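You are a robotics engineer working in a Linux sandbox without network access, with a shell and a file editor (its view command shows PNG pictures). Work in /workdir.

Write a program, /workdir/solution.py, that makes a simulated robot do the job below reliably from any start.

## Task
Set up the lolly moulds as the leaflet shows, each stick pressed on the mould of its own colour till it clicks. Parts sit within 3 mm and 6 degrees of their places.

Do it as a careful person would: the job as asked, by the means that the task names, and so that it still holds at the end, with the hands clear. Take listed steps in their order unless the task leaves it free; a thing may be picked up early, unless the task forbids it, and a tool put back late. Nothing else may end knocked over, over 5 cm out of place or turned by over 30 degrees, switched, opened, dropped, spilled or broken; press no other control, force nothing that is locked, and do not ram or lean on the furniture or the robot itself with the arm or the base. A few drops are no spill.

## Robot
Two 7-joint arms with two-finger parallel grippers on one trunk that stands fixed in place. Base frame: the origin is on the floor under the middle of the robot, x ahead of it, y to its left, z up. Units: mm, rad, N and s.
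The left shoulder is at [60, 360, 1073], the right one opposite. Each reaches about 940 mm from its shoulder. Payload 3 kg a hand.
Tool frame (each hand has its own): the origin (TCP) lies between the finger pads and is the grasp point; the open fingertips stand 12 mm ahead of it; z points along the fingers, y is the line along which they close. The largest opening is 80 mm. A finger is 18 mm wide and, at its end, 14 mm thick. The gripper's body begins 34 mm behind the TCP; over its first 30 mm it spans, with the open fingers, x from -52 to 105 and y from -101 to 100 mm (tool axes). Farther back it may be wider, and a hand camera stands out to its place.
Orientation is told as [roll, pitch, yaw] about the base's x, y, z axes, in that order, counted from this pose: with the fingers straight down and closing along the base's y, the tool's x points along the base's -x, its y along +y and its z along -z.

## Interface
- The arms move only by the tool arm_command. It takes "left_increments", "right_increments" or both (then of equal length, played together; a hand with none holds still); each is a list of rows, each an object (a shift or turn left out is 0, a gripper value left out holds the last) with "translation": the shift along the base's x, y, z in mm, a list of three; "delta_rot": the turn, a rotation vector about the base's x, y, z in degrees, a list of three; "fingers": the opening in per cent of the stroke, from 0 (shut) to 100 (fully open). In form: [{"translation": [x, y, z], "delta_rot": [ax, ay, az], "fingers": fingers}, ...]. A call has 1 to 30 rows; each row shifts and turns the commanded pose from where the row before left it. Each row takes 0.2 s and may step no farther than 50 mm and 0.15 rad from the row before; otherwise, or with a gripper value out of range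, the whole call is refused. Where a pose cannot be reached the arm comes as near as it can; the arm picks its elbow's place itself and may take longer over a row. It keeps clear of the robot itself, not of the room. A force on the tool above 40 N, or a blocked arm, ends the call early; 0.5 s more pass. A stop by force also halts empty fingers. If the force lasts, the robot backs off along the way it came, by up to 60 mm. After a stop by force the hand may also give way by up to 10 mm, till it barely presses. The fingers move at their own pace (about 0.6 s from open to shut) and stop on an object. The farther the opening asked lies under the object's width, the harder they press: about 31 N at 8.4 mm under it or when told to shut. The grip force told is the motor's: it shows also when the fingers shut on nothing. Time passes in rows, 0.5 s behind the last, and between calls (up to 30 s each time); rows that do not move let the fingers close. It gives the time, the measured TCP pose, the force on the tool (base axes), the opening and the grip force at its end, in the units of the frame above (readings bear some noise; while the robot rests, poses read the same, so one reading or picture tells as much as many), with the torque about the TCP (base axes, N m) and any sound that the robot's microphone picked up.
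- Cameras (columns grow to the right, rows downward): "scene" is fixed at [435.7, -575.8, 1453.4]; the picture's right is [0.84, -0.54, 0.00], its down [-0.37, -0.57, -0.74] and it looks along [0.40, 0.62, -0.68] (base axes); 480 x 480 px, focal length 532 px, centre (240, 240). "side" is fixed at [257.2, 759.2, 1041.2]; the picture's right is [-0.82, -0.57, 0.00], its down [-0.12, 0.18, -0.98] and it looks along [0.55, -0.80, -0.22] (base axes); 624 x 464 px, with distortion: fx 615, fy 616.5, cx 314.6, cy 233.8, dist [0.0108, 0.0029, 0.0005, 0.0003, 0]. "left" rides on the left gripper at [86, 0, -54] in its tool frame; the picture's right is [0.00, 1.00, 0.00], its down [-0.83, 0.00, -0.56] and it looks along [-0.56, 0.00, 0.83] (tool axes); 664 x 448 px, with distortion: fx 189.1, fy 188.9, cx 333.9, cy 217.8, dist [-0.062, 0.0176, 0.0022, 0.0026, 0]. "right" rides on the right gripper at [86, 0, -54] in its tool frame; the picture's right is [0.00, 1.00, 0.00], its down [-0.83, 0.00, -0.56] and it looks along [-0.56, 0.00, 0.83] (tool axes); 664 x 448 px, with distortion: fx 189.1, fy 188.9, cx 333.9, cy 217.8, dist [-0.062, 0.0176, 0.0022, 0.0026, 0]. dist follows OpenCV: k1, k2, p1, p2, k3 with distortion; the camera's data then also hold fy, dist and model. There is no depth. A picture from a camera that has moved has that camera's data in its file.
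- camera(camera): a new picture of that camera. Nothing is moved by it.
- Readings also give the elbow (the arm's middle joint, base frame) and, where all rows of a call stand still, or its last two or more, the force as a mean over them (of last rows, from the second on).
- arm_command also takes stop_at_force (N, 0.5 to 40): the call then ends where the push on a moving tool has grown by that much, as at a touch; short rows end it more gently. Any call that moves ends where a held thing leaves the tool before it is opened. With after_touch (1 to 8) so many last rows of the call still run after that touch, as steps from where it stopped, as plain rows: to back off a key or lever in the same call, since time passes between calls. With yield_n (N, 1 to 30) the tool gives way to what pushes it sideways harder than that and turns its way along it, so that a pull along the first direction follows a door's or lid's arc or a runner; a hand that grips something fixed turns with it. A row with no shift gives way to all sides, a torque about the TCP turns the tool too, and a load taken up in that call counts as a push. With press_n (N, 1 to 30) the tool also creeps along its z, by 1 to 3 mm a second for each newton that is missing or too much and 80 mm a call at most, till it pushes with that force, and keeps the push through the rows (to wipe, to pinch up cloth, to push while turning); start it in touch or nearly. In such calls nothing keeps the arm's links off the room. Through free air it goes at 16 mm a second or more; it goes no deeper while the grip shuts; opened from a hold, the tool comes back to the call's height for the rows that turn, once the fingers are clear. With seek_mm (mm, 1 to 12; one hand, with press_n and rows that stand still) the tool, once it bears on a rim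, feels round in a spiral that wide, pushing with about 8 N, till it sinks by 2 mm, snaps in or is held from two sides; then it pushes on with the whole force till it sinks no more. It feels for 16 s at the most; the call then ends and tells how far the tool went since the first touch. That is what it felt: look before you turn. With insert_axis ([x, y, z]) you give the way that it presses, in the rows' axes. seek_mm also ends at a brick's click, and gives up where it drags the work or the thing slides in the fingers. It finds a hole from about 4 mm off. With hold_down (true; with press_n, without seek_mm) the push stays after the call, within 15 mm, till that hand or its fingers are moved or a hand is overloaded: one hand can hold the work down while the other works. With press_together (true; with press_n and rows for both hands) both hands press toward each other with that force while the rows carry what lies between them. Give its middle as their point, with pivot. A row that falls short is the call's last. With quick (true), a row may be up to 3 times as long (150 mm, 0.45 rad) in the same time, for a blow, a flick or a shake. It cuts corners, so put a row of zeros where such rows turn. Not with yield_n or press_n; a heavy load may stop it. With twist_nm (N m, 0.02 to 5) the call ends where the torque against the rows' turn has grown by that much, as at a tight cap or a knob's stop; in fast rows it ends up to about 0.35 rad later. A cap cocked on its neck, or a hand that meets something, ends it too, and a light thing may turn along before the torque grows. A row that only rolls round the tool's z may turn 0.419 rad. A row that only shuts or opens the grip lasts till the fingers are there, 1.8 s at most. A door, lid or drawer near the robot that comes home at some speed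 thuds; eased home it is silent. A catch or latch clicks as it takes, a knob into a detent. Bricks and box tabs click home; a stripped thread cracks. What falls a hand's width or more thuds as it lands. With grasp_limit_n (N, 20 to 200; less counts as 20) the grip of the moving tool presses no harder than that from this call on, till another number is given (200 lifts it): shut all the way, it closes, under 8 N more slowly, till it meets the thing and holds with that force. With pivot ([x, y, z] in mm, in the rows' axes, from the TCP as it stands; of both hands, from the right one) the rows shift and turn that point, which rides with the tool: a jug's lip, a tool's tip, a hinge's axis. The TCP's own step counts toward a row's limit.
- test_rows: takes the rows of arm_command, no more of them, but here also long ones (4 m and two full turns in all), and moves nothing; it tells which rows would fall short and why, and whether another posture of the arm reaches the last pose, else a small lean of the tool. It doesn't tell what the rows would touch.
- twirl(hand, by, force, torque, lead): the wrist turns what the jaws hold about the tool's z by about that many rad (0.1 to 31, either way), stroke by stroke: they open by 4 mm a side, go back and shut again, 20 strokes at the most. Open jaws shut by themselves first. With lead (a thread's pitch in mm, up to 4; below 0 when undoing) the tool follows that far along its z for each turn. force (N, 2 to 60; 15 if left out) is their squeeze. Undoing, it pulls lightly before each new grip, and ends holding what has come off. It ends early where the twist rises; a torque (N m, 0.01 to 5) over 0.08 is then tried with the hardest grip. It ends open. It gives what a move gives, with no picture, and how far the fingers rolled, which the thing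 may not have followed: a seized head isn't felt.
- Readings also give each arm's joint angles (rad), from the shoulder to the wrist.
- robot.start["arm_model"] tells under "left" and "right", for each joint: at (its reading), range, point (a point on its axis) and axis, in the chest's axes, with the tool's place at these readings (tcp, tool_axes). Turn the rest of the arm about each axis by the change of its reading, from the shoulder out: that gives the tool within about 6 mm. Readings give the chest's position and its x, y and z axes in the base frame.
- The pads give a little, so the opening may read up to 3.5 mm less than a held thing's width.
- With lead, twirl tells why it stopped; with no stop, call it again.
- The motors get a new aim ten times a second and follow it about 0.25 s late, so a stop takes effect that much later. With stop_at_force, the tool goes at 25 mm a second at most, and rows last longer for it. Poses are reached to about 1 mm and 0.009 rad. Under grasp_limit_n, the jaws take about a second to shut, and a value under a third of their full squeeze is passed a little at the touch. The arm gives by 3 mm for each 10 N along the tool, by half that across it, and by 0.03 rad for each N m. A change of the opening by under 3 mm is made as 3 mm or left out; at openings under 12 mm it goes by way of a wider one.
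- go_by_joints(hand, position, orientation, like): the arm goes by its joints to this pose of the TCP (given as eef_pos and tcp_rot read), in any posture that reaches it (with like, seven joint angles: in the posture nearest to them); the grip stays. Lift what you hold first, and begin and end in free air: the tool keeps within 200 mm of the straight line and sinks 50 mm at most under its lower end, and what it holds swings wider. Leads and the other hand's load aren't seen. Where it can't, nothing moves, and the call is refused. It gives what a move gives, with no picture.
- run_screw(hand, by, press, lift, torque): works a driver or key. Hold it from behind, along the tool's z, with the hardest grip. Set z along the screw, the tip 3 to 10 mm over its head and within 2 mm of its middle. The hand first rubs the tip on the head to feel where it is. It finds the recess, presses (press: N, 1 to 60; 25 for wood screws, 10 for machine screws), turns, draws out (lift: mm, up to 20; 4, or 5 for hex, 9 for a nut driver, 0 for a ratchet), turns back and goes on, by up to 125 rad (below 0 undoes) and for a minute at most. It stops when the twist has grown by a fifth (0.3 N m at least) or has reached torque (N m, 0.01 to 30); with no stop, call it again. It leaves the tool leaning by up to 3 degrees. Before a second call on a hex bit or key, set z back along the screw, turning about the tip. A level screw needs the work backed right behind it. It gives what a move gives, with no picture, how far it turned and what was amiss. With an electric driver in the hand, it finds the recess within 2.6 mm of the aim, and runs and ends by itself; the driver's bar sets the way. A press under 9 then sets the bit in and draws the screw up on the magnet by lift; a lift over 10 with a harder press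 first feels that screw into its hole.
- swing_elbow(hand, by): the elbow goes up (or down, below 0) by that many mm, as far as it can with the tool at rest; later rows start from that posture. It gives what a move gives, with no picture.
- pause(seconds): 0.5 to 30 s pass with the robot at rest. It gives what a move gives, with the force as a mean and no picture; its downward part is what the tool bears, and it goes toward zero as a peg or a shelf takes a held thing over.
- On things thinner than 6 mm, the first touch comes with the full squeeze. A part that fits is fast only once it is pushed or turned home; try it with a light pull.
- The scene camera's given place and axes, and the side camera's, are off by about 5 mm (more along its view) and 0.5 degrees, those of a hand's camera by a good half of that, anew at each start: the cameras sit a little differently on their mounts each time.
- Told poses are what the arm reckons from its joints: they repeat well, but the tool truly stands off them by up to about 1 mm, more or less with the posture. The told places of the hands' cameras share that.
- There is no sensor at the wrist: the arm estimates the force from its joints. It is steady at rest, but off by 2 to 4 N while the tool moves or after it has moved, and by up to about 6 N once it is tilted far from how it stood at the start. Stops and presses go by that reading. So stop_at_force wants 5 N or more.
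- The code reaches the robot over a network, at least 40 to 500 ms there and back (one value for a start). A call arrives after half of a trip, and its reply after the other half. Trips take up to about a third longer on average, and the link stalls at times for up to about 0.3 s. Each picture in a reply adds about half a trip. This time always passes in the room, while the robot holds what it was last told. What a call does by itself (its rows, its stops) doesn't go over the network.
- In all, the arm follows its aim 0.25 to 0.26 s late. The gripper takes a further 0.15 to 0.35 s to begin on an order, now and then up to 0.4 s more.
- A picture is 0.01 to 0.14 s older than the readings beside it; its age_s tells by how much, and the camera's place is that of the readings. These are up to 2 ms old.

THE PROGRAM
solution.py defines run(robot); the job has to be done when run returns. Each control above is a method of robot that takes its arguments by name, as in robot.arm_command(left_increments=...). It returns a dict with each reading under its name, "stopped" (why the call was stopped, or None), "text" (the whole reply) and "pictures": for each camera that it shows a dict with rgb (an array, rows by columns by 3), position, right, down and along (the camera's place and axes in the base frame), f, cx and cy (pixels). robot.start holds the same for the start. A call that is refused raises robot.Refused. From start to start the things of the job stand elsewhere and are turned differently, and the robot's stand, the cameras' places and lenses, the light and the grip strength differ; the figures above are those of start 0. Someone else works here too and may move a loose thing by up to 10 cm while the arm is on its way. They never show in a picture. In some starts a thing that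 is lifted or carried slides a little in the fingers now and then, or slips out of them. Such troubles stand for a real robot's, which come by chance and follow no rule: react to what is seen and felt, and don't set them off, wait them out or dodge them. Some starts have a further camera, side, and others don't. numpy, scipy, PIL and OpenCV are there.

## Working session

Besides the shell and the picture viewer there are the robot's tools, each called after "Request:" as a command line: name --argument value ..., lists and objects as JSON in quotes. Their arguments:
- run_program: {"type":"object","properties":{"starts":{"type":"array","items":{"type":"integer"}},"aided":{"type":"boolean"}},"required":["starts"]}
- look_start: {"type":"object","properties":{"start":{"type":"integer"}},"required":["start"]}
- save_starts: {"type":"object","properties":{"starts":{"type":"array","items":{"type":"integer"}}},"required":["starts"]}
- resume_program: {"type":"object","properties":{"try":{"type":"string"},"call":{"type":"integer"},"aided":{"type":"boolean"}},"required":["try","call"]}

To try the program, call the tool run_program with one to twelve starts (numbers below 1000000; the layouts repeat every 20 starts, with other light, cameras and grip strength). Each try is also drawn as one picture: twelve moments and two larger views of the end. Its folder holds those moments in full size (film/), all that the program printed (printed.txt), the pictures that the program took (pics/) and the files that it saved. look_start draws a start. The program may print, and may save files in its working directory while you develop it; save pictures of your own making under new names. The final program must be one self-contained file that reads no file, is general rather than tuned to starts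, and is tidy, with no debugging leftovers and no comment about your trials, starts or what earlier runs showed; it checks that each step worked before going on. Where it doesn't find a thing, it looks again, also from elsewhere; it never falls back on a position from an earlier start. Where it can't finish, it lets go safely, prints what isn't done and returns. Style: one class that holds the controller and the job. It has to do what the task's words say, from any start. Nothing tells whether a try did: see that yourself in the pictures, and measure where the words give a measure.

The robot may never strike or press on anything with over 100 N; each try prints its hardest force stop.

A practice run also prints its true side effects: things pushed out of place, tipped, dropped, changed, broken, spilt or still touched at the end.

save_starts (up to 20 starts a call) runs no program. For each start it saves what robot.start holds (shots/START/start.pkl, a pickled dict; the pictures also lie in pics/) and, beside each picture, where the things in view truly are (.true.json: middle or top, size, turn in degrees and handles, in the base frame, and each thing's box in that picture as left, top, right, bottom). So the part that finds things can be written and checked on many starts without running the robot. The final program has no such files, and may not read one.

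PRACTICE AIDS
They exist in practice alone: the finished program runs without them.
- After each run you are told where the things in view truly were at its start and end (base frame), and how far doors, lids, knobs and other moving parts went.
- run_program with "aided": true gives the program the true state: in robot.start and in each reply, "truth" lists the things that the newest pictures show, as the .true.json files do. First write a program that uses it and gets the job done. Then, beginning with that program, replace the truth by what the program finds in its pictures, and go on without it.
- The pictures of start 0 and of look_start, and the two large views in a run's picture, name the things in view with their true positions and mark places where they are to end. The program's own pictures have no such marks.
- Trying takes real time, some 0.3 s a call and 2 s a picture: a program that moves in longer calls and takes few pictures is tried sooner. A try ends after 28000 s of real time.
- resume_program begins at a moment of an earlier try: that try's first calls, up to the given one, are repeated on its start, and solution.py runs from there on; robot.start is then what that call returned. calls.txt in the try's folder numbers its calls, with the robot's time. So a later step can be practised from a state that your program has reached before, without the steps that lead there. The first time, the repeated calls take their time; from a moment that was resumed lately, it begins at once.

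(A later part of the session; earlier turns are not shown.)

View /workdir/v/a.png

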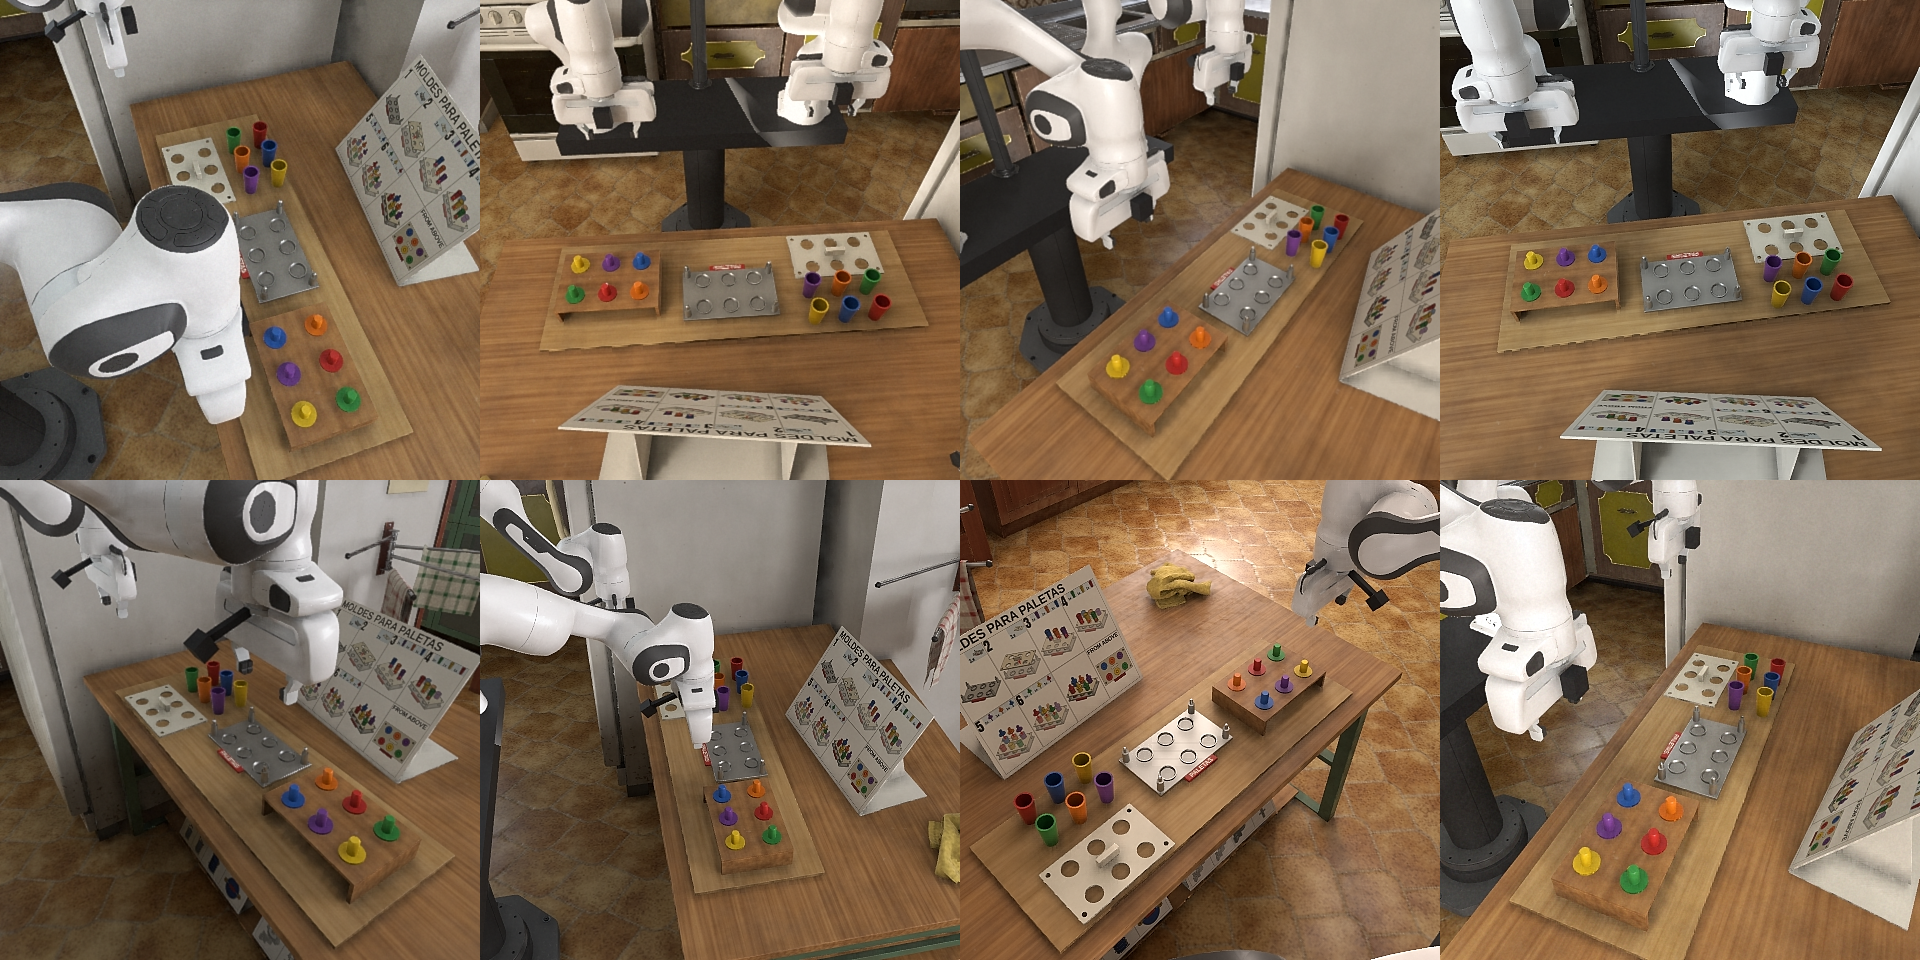

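View /workdir/v/b.png

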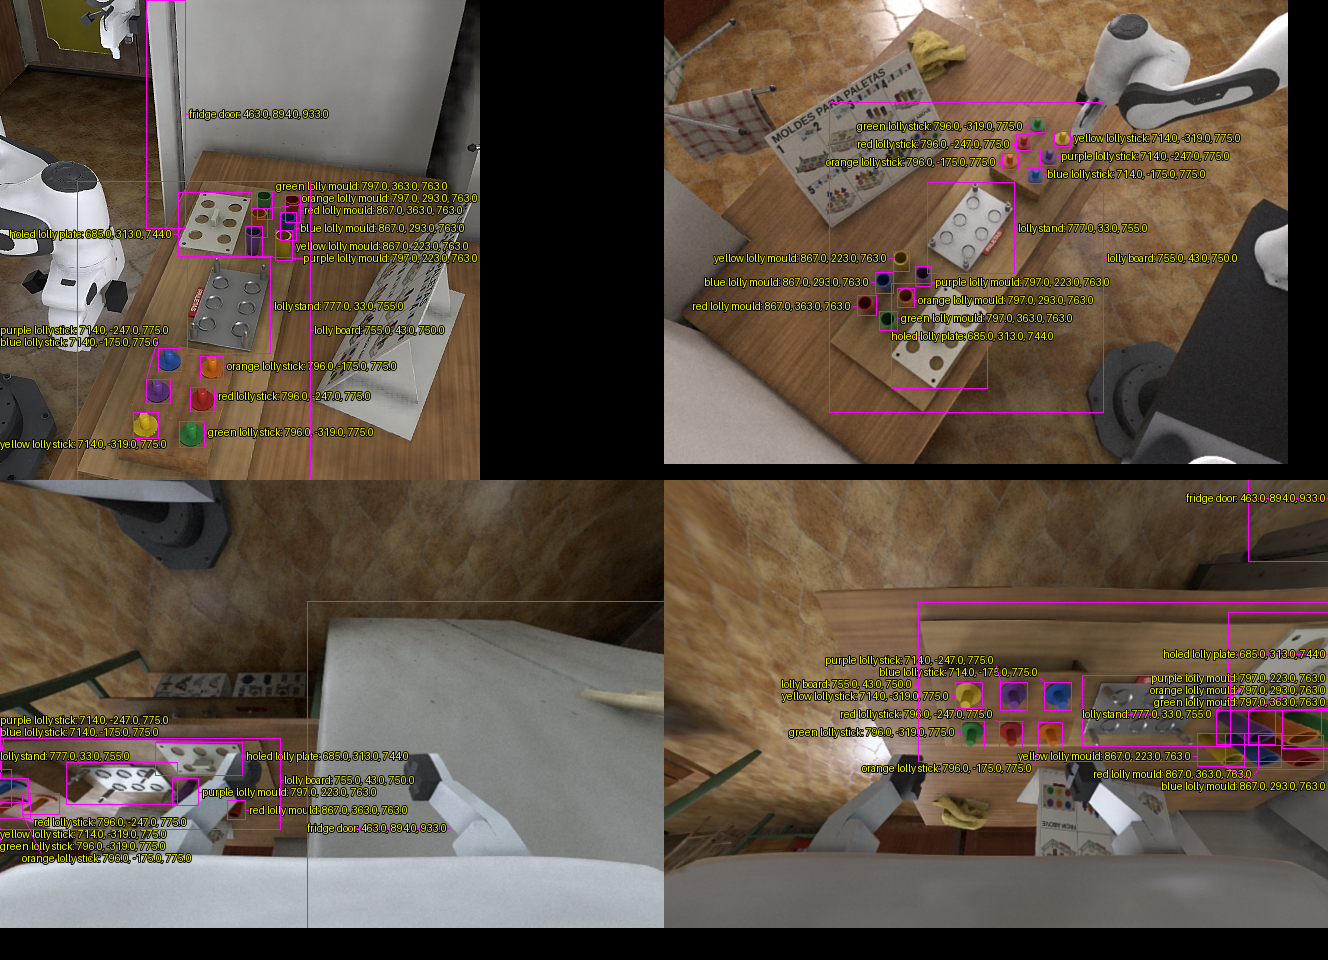

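```bash
cd /workdir; cat > base.py <<'E'
import numpy as np, pickle
from scipy.spatial.transform import Rotation as Rot
R0=np.diag([-1.,1.,-1.])
def ori(head,tilt,spin=180.):
    return Rot.from_euler('ZYZ',[head,-tilt,spin],degrees=True).as_matrix()@R0
class Base:
    def __init__(s,robot):
        s.r=robot; s.last=robot.start; s.n=0; s.log=[]
    def pose(s,h):
        return np.array(s.last[h+'_eef_pos'],float), Rot.from_euler('xyz',s.last[h+'_tcp_rot']).as_matrix()@R0
    def rows(s,p0,Ra,p1,Rb,step=40.,turn=0.13):
        rv=Rot.from_matrix(Rb@Ra.T).as_rotvec(); d=np.array(p1,float)-p0
        n=int(max(1,np.ceil(np.linalg.norm(d)/step),np.ceil(np.linalg.norm(rv)/turn)))
        return [dict(translation=(d/n).tolist(),delta_rot=np.degrees(rv/n).tolist()) for _ in range(n)]
    def cmd(s,h,rows,**k):
        for i in range(0,len(rows),30):
            s.last=s.r.arm_command(**{h+'_increments':rows[i:i+30]},**k)
            if s.last['stopped']: print('STOP',s.last['stopped']); break
        return s.last
    def go(s,h,p,R=None,step=40.,fingers=None,**k):
        p0,Ra=s.pose(h)
        if R is None: R=Ra
        rows=s.rows(p0,Ra,p,R,step)
        if fingers is not None: rows[0]['fingers']=fingers
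        s.cmd(h,rows,**k)
        p1,Rb=s.pose(h)
        print(h,'go',np.round(p,1),'err',np.round(p1-p,1),np.round(np.degrees(Rot.from_matrix(Rb@R.T).as_rotvec()),2),'F',s.last[h+'_contact_force'],'q',s.last[h+'_joint angles'],'t',s.last['clock'],'w',s.last[h+'_width'],list(s.last.get('pictures',{})))
    def snap(s,c,tag=''):
        r=s.r.camera(camera=c)
        s.log.append(dict(tag=tag,cam=c,pic=r['pictures'][c],state={k:v for k,v in s.last.items() if k!='pictures'},reply={k:v for k,v in r.items() if k!='pictures'}))
        return r
    def save(s):
        pickle.dump(s.log,open('log.pkl','wb'))
E
cat base.py > solution.py; cat >> solution.py <<'E'
def run(robot):
    b=Base(robot)
    try:
        b.go('left',[520,300,1050],ori(0,0,-90)); print(b.last['text'])
        b.go('left',[520,300,1050],ori(0,0,-178))
        b.go('right',[520,-300,1050],ori(0,0,90))
        b.go('right',[520,-300,1050],ori(0,0,178))
        r=b.snap('left','flip'); print(r['text']); print(r.keys())
        b.go('left',[700,280,1000],ori(-5,34)); b.snap('left','high')
        b.go('left',[650,313,830],ori(0,34)); b.snap('left','plate'); b.snap('side','hand'); b.snap('scene','hand')
        b.go('left',[650,313,860],ori(0,34)); 
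        b.go('left',[790,293,860],ori(0,34)); b.snap('left','moulds')
        b.go('left',[745,33,860],ori(-20,34)); b.snap('left','stand')
        b.go('left',[745,33,810],ori(-20,34)); b.snap('left','stand'); b.snap('side','hand'); b.snap('scene','hand')
        b.go('left',[745,33,950],ori(-20,34)); 
        b.go('left',[850,50,950],ori(-20,65)); b.snap('left','leaf')
        b.go('left',[600,100,1000],ori(0,0)); 
        b.go('right',[720,-247,1000],ori(5,34)); b.snap('right','high')
        b.go('right',[720,-247,860],ori(5,34)); b.snap('right','sticks')
        b.go('right',[720,-247,1000],ori(5,34));
        b.go('right',[860,-130,950],ori(10,70)); b.snap('right','leaf')
        b.go('right',[600,-250,1050],ori(10,34))
        b.go('right',[600,-190,1050],ori(45,60)); b.snap('right','other')
    finally:
        b.save()
E
```

```text
(no output)
```

Request:
run_program --starts '[0]' --aided true

```text
start 0: the program ran to its end; ended at 40 s after 34 calls; force stops 0; side effects: none; picture: runs/004_start0/film.png
truly, at the start (base frame, mm): holed lolly plate middle [685.0, 313.0, 744.0], turned -90.0 degrees; red lolly mould middle [867.0, 363.0, 763.0], turned -90.0 degrees; yellow lolly mould middle [867.0, 223.0, 763.0], turned -90.0 degrees; green lolly mould middle [797.0, 363.0, 763.0], turned -90.0 degrees; blue lolly mould middle [867.0, 293.0, 763.0], turned -90.0 degrees; orange lolly mould middle [797.0, 293.0, 763.0], turned -90.0 degrees; purple lolly mould middle [797.0, 223.0, 763.0], turned -90.0 degrees; red lolly stick middle [796.0, -247.0, 775.0], turned -90.0 degrees; yellow lolly stick middle [714.0, -319.0, 775.0], turned -90.0 degrees; green lolly stick middle [796.0, -319.0, 775.0], turned -90.0 degrees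; blue lolly stick middle [714.0, -175.0, 775.0], turned -90.0 degrees; orange lolly stick middle [796.0, -175.0, 775.0], turned -90.0 degrees; purple lolly stick middle [714.0, -247.0, 775.0], turned -90.0 degrees
truly, at the end (base frame, mm): holed lolly plate middle [685.0, 313.0, 744.0], turned -90.0 degrees; red lolly mould middle [867.0, 363.0, 763.0], turned -90.0 degrees; yellow lolly mould middle [867.0, 223.0, 763.0], turned -90.0 degrees; green lolly mould middle [797.0, 363.0, 763.0], turned -90.0 degrees; blue lolly mould middle [867.0, 293.0, 763.0], turned -90.0 degrees; orange lolly mould middle [797.0, 293.0, 763.0], turned -90.0 degrees; purple lolly mould middle [797.0, 223.0, 763.0], turned -90.0 degrees; red lolly stick middle [796.0, -247.0, 775.0], turned -90.0 degrees; yellow lolly stick middle [714.0, -319.0, 775.0], turned -90.0 degrees; green lolly stick middle [796.0, -319.0, 775.0], turned -90.0 degrees; blue lolly stick middle [714.0, -175.0, 775.0], turned -90.0 degrees; orange lolly stick middle [796.0, -175.0, 775.0], turned -90.0 degrees; purple lolly stick middle [714.0, -247.0, 775.0], turned -90.0 degrees; lolly board middle [755.0, 43.0, 750.0], turned -90.0 degrees; lolly stand middle [777.0, 33.0, 755.0], turned -90.0 degrees
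1] F [-1.0, -0.1, -0.4] q [0.424, -0.234, -0.284, 2.379, -0.077, 0.988, -2.913] t 12.4 w 80.1 []
taken
dict_keys(['stopped', 'text', 'taken', 'truth', 'pictures'])
left go [ 700  280 1000] err [0.1 0.  0.6] [-0.08  0.2   0.09] F [2.0, -3.5, -3.0] q [0.377, 0.216, -0.241, 2.232, 0.112, 0.11, -3.176] t 14.2 w 80.1 []
left go [650 313 830] err [-0.1  0.   0.3] [ 0.14  0.02 -0.28] F [1.6, -2.0, -2.4] q [0.192, 0.527, -0.079, 2.368, 0.105, -0.344, -3.122] t 16.0 w 80.1 []
left go [650 313 860] err [-0.5 -0.1 -0.9] [-0.09 -0.21  0.2 ] F [1.0, -2.5, -4.1] q [0.22, 0.445, -0.106, 2.398, 0.113, -0.293, -3.117] t 17.2 w 80.1 []
left go [790 293 860] err [-0.1 -0.4  1.1] [-0.    0.2   0.21] F [0.2, -2.4, -2.4] q [0.264, 0.71, -0.152, 1.859, 0.223, -0.005, -3.185] t 18.6 w 80.1 []
left go [745  33 860] err [ 0.1  0.9 -1.2] [0.23 0.06 0.04] F [0.2, -3.0, -2.9] q [0.586, 0.771, -0.143, 1.747, 0.115, 0.042, -3.089] t 20.7 w 80.1 []
left go [745  33 810] err [ 0.6 -0.4  1. ] [-0.22 -0.32 -0.15] F [-0.1, -3.1, -2.6] q [0.574, 0.881, -0.12, 1.7, 0.161, -0.03, -3.128] t 21.9 w 80.1 []
left go [745  33 950] err [-1.   0.4 -0.2] [ 0.06 -0.12 -0.02] F [0.4, -2.6, -2.0] q [0.642, 0.595, -0.204, 1.787, 0.138, 0.18, -3.114] t 23.9 w 80.1 []
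left go [850  50 950] err [ 0.6 -0.3 -0.5] [0.12 0.41 0.15] F [0.0, -3.9, -4.4] q [0.417, 0.956, -0.045, 1.449, 0.058, -0.391, -3.142] t 25.6 w 80.1 []
left go [ 600  100 1000] err [-0.2 -0.1 -0.6] [-0.29 -0.57 -0.09] F [1.3, -1.3, -1.3] q [0.873, 0.241, -0.445, 1.976, 0.127, 0.939, -2.78] t 28.4 w 80.1 []
right go [ 720 -247 1000] err [ 0.3  0.1 -0.5] [-0.17  0.3  -0.19] F [-1.8, -0.2, 1.0] q [0.398, 0.279, -0.232, 2.14, -0.007, 0.143, -3.025] t 30.3 w 80.1 []
right go [ 720 -247  860] err [-0.4 -0.6  0.1] [-0.07 -0.33  0.24] F [-1.1, -0.9, -0.3] q [0.297, 0.578, -0.131, 2.124, -0.024, -0.152, -2.998] t 32.0 w 80.1 []
right go [ 720 -247 1000] err [-0.2 -0.3  0.7] [ 0.14  0.09 -0.23] F [-0.2, -0.9, 1.2] q [0.387, 0.278, -0.218, 2.143, 0.003, 0.138, -3.033] t 33.6 w 80.1 []
right go [ 860 -130  950] err [-0.5  0.9  0.8] [ 0.    0.22 -0.18] F [-1.1, -1.0, 1.2] q [0.522, 0.976, -0.291, 1.522, 0.171, -0.524, -2.998] t 35.2 w 80.1 []
right go [ 600 -250 1050] err [ 0.6  0.  -1.2] [ 0.22 -0.69  0.3 ] F [-1.0, -0.2, 0.4] q [0.798, -0.152, -0.646, 2.513, -0.407, 0.155, -2.808] t 37.5 w 80.1 []
right go [ 600 -190 1050] err [-0.6  0.9  0.3] [-0.31  0.03 -0.22] F [-1.9, 1.2, -0.8] q [1.829, -0.602, -1.691, 2.559, -0.56, -0.302, -3.459] t 39.3 w 80.1 []
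```

```bash
cd /workdir; ls runs/004_start0 runs/004_start0/pics; head -c 2500 runs/004_start0/printed.txt; python3 -c "
import pickle
from PIL import Image
L=pickle.load(open('runs/004_start0/log.pkl','rb'))
for i,e in enumerate(L): print(i,e['cam'],e['tag'],e['pic']['position'],e['pic']['age_s'])
print(L[2]['reply']['truth'][:2])
def mont(idx,name):
    W=Image.new('RGB',(664*3,480*2))
    for j,i in enumerate(idx): W.paste(Image.fromarray(L[i]['pic']['rgb']),((j%3)*664,(j//3)*480))
    W.save(name)
mont([1,2,5,6,7,10],'v/a.png'); mont([11,12,13,14,3,8],'v/b.png')
"
```

```text
runs/004_start0:
calls.txt
film
film.png
log.pkl
pics
printed.txt
solution.py

runs/004_start0/pics:
000_left.json
000_left.png
000_right.json
000_right.png
000_scene.json
000_scene.png
000_side.json
000_side.png
007_left.json
007_left.png
009_left.json
009_left.png
011_left.json
011_left.png
012_side.json
012_side.png
013_scene.json
013_scene.png
016_left.json
016_left.png
018_left.json
018_left.png
021_left.json
021_left.png
022_side.json
022_side.png
023_scene.json
023_scene.png
026_left.json
026_left.png
030_right.json
030_right.png
032_right.json
032_right.png
036_right.json
036_right.png
040_right.json
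040_right.png
left go [ 520  300 1050] err [-0.5 -0.6  0.2] [-0.   -0.17 -0.3 ] F [0.6, -1.4, 0.1] q [0.281, -0.23, -0.145, 2.382, -0.04, 0.986, -1.412] t 3.2 w 80.1 []
clock: 3.2
left_eef_pos: [519.5, 299.4, 1050.2]
left_tcp_rot: [0.003, 0.0, -1.576]
left_contact_force: [0.6, -1.4, 0.1]
left_moment: [0.13, -0.16, -0.02]
left_width: 80.1
left_finger_force: 0.0
left_joint angles: [0.281, -0.23, -0.145, 2.382, -0.04, 0.986, -1.412]
left_elbow: [69.8, 369.0, 1398.9]
right_eef_pos: [482.8, -207.8, 1027.7]
right_tcp_rot: [0.0, 0.0, 0.0]
right_contact_force: [-2.5, 0.3, 0.7]
right_moment: [-0.01, -0.26, 0.04]
right_width: 80.1
right_finger_force: 0.1
right_joint angles: [0.197, -0.243, 0.145, 2.456, 0.044, 0.927, 0.312]
right_elbow: [61.0, -347.8, 1399.0]
left joints allow a turn about the tool's z of: [2.269, -3.491]
chest position: [-0.2, 0.0, 1073.0]
chest axes: [[1.0, -0.0001, 0.0001], [0.0001, 1.0, 0.0], [-0.0001, 0.0, 1.0]]
left go [ 520  300 1050] err [-0.2  0.9 -0.4] [0.11 0.   0.04] F [0.3, -1.0, -1.5] q [0.433, -0.236, -0.295, 2.379, -0.084, 0.99, -2.913] t 6.2 w 80.1 []
right go [ 520 -300 1050] err [ 0.2  0.4 -0.3] [ 0.   -0.11  0.3 ] F [-0.9, 1.8, 0.8] q [0.272, -0.227, -0.138, 2.381, -0.037, 0.984, -1.417] t 9.4 w 80.1 []
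right go [ 520 -300 1050] err [ 0.3  0.6 -0.4] [ 0.11 -0.   -0.21] F [-1.0, -0.1, -0.4] q [0.424, -0.234, -0.284, 2.379, -0.077, 0.988, -2.913] t 12.4 w 80.1 []
taken
dict_keys(['stopped', 'text', 'taken', 'truth', 'pictures'])
left go [ 700  280 1000] err [0.1 0.  0.6] [-0.08  0.2   0.09] F [2.0, -3.5, -3.0] q [0.377, 0.216, -0.241, 2.232, 0.112, 0.11, -3.176] t 14.2 w 80.1 []
left go [650 313 830] err [-0.1  0.   0.3] [ 0.14  0.02 -0.28] F [1.6, -2.0, -2.4] q [0.192, 0.527, -0.079, 2.368, 0.105, -0.344, -3.122] t 16.0 w 80.1 []
left go [650 313 860] err [-0.5 -0.1 -0.9] [-0.09 -0.21  0.2 ] F [1.0, -2.5, -4.1] q [0.22, 0.445, -0.106, 2.398, 0.113, -0.293, -3.117] t 17.2 w 80.1 []
left go [790 293 860] err [-0.1 -0.4  1.1] [-0.    0.2   0.21] F [0.2, -2.4, -2.4] q [0.264, 0.71, -0.152, 1.859, 0.223, -0.005, -3.185] t 18.6 w 80.1 []
left go [745  33 860] err [ 0.1  0.9 -1.2] [0.23 0.06 0.04] F [0.2, -3.0, -2.9] q [0.586, 0.771, -0.143, 1.747, 0.115, 0.042, -3.089] t 20.7 w 80.1 []
left go [745  33 810] err [ 0.6 -0.4  1. ] [-0.22 -0.32 -0.15] F [-0.1, -3.1, -2.6] q [0.574, 0.881, -0.12, 1.7, 0.161, -0.03, -3.128] t 21.9 w 80.1 []
left go [745  33 950] err [-1.   0.4 -0.2] [ 0.06 -0.12 -0.02] F [0.4, -2.6, -2.0] q [0.642, 0.595, -0.204, 1.787, 0.0 left flip [ 606.2  304.3 1104.2] 0.026
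1 left high [ 741.8  278.5 1093.4] 0.035
2 left plate [691.6 312.6 923. ] 0.034
3 side hand [ 257.2  759.2 1041.2] 0.041
4 scene hand [ 435.7 -575.8 1453.4] 0.024
5 left moulds [831.5 293.  953.7] 0.029
6 left stand [784.4  19.  952.4] 0.026
7 left stand [783.8  19.  904.1] 0.037
8 side hand [ 257.2  759.2 1041.2] 0.045
9 scene hand [ 435.7 -575.8 1453.4] 0.038
10 left leaf [ 839.6   53.8 1050.9] 0.038
11 right high [ 761.5 -243.9 1092.9] 0.025
12 right sticks [ 759.8 -244.   954.1] 0.051
13 right leaf [ 840.  -133.8 1050.2] 0.044
14 right other [ 597.8 -192.8 1152.4] 0.032
[{'name': 'holed lolly plate', 'centre': [685.0, 313.0, 744.0], 'size': [224.0, 134.0, 28.0], 'yaw': -90.0, 'tilt': 0, 'foot_top_z': [730.0, 758.0]}, {'name': 'red lolly mould', 'centre': [867.0, 363.0, 763.0], 'size': [38.0, 38.0, 66.0], 'yaw': -90.0, 'tilt': 0, 'foot_top_z': [730.0, 796.0]}]
```

View /workdir/v/a.png

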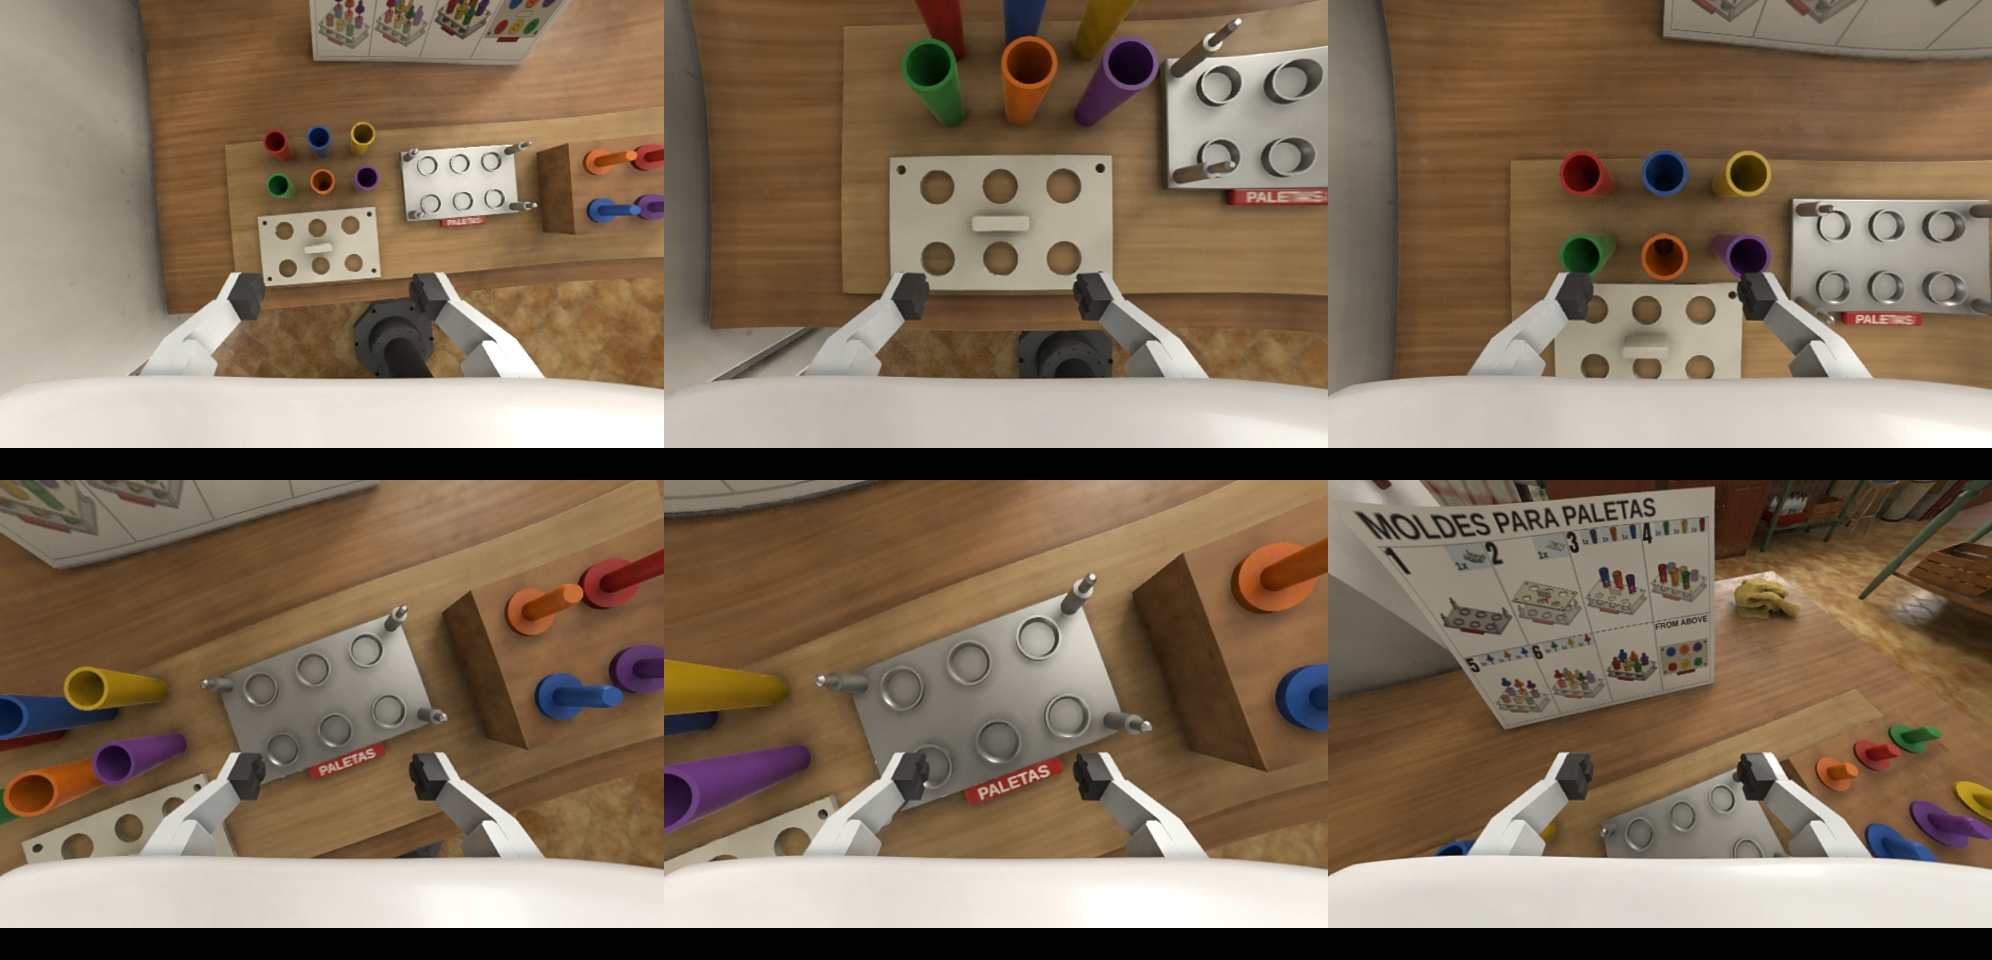

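View /workdir/v/b.png

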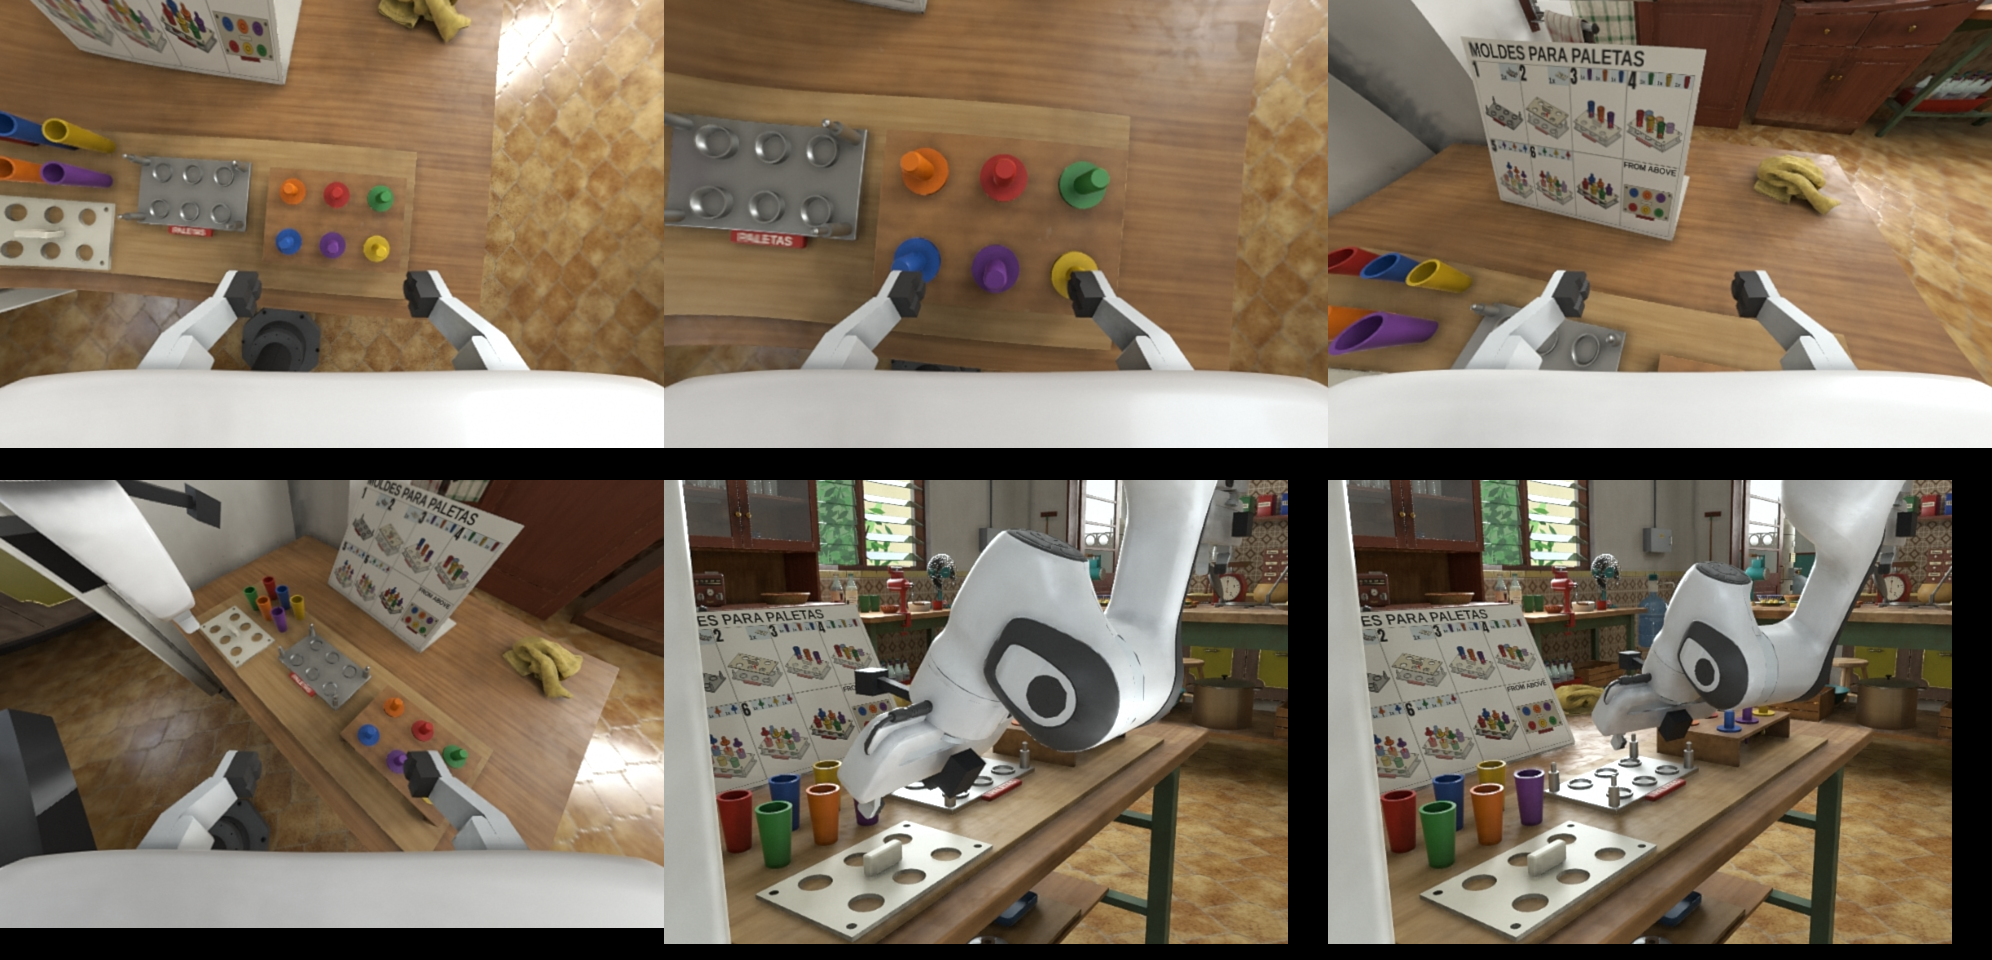

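```bash
cd /workdir; cat > vt.py <<'E'
import numpy as np, cv2, pickle
from scipy.spatial.transform import Rotation as Rot
R0=np.diag([-1.,1.,-1.])
def proj(p,X):
    X=np.asarray(X,float); A=np.array([p['right'],p['down'],p['along']]); c=(X-p['position'])@A.T
    x=c[...,0]/c[...,2]; y=c[...,1]/c[...,2]
    k1,k2,p1,p2,k3=p.get('dist',np.zeros(5)); r=x*x+y*y; g=1+r*(k1+r*(k2+r*k3))
    return np.stack([p['f']*(x*g+2*p1*x*y+p2*(r+2*x*x))+p['cx'],p.get('fy',p['f'])*(y*g+p1*(r+2*y*y)+2*p2*x*y)+p['cy']],-1)
def top(p,cx,cy,z,hx,hy,s):
    xs=cx-(np.arange(int(2*hx*s))/s-hx); ys=cy-(np.arange(int(2*hy*s))/s-hy)
    X=np.stack([*np.meshgrid(xs,ys,indexing='ij'),np.full((len(xs),len(ys)),z)],-1)
    uv=proj(p,X).astype(np.float32)
    im=cv2.remap(p['rgb'],uv[...,0],uv[...,1],cv2.INTER_CUBIC)
    for v in range(-int(hy)//10*10,int(hy),10):
        c=int((hy-v)*s); cv2.line(im,(c,0),(c,14 if v%50==0 else 6),(0,255,255),1)
    for v in range(-int(hx)//10*10,int(hx),10):
        c=int((hx-v)*s); cv2.line(im,(0,c),(14 if v%50==0 else 6,c),(0,255,255),1)
    return im
def save(n,im): cv2.imwrite(n,np.ascontiguousarray(im[...,::-1]))
def tool(st,h): return np.array(st[h+'_eef_pos'],float), Rot.from_euler('xyz',st[h+'_tcp_rot']).as_matrix()@R0
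E
python3 -c "
from vt import *
L=pickle.load(open('runs/004_start0/log.pkl','rb'))
a=top(L[2]['pic'],685,313,734,80,125,4); b=top(L[7]['pic'],785,33,734,90,125,4)
c=top(L[5]['pic'],832,293,796,80,125,4); d=top(L[12]['pic'],755,-247,783,90,125,4)
save('v/a.png',np.hstack([np.vstack([a,b]),np.vstack([c,d])]))
ims=[]
for i in (3,4,8,9):
    e=L[i]; p,R=tool(e['state'],'left'); S=4
    uv=proj(e['pic'],p+R@[0,0,-50]); im=cv2.resize(e['pic']['rgb'],None,fx=S,fy=S,interpolation=cv2.INTER_CUBIC)
    def P(q): return tuple(int(v) for v in (proj(e['pic'],p+R@np.array(q,float))+.5)*S)
    cv2.circle(im,P([0,0,0]),3,(255,0,0),-1)
    for x in (0,-52): cv2.line(im,P([x,0,-34]),P([x,0,-64]),(0,255,0),1)
    cv2.line(im,P([0,0,-34]),P([-52,0,-34]),(0,255,0),1)
    im=np.pad(im,((400,400),(400,400),(0,0))); u,v=(uv*S).astype(int)+400
    ims.append(im[v-330:v+330,u-400:u+400])
save('v/b.png',np.vstack([np.hstack(ims[:2]),np.hstack(ims[2:])]))
"
```

```text
(no output)
```

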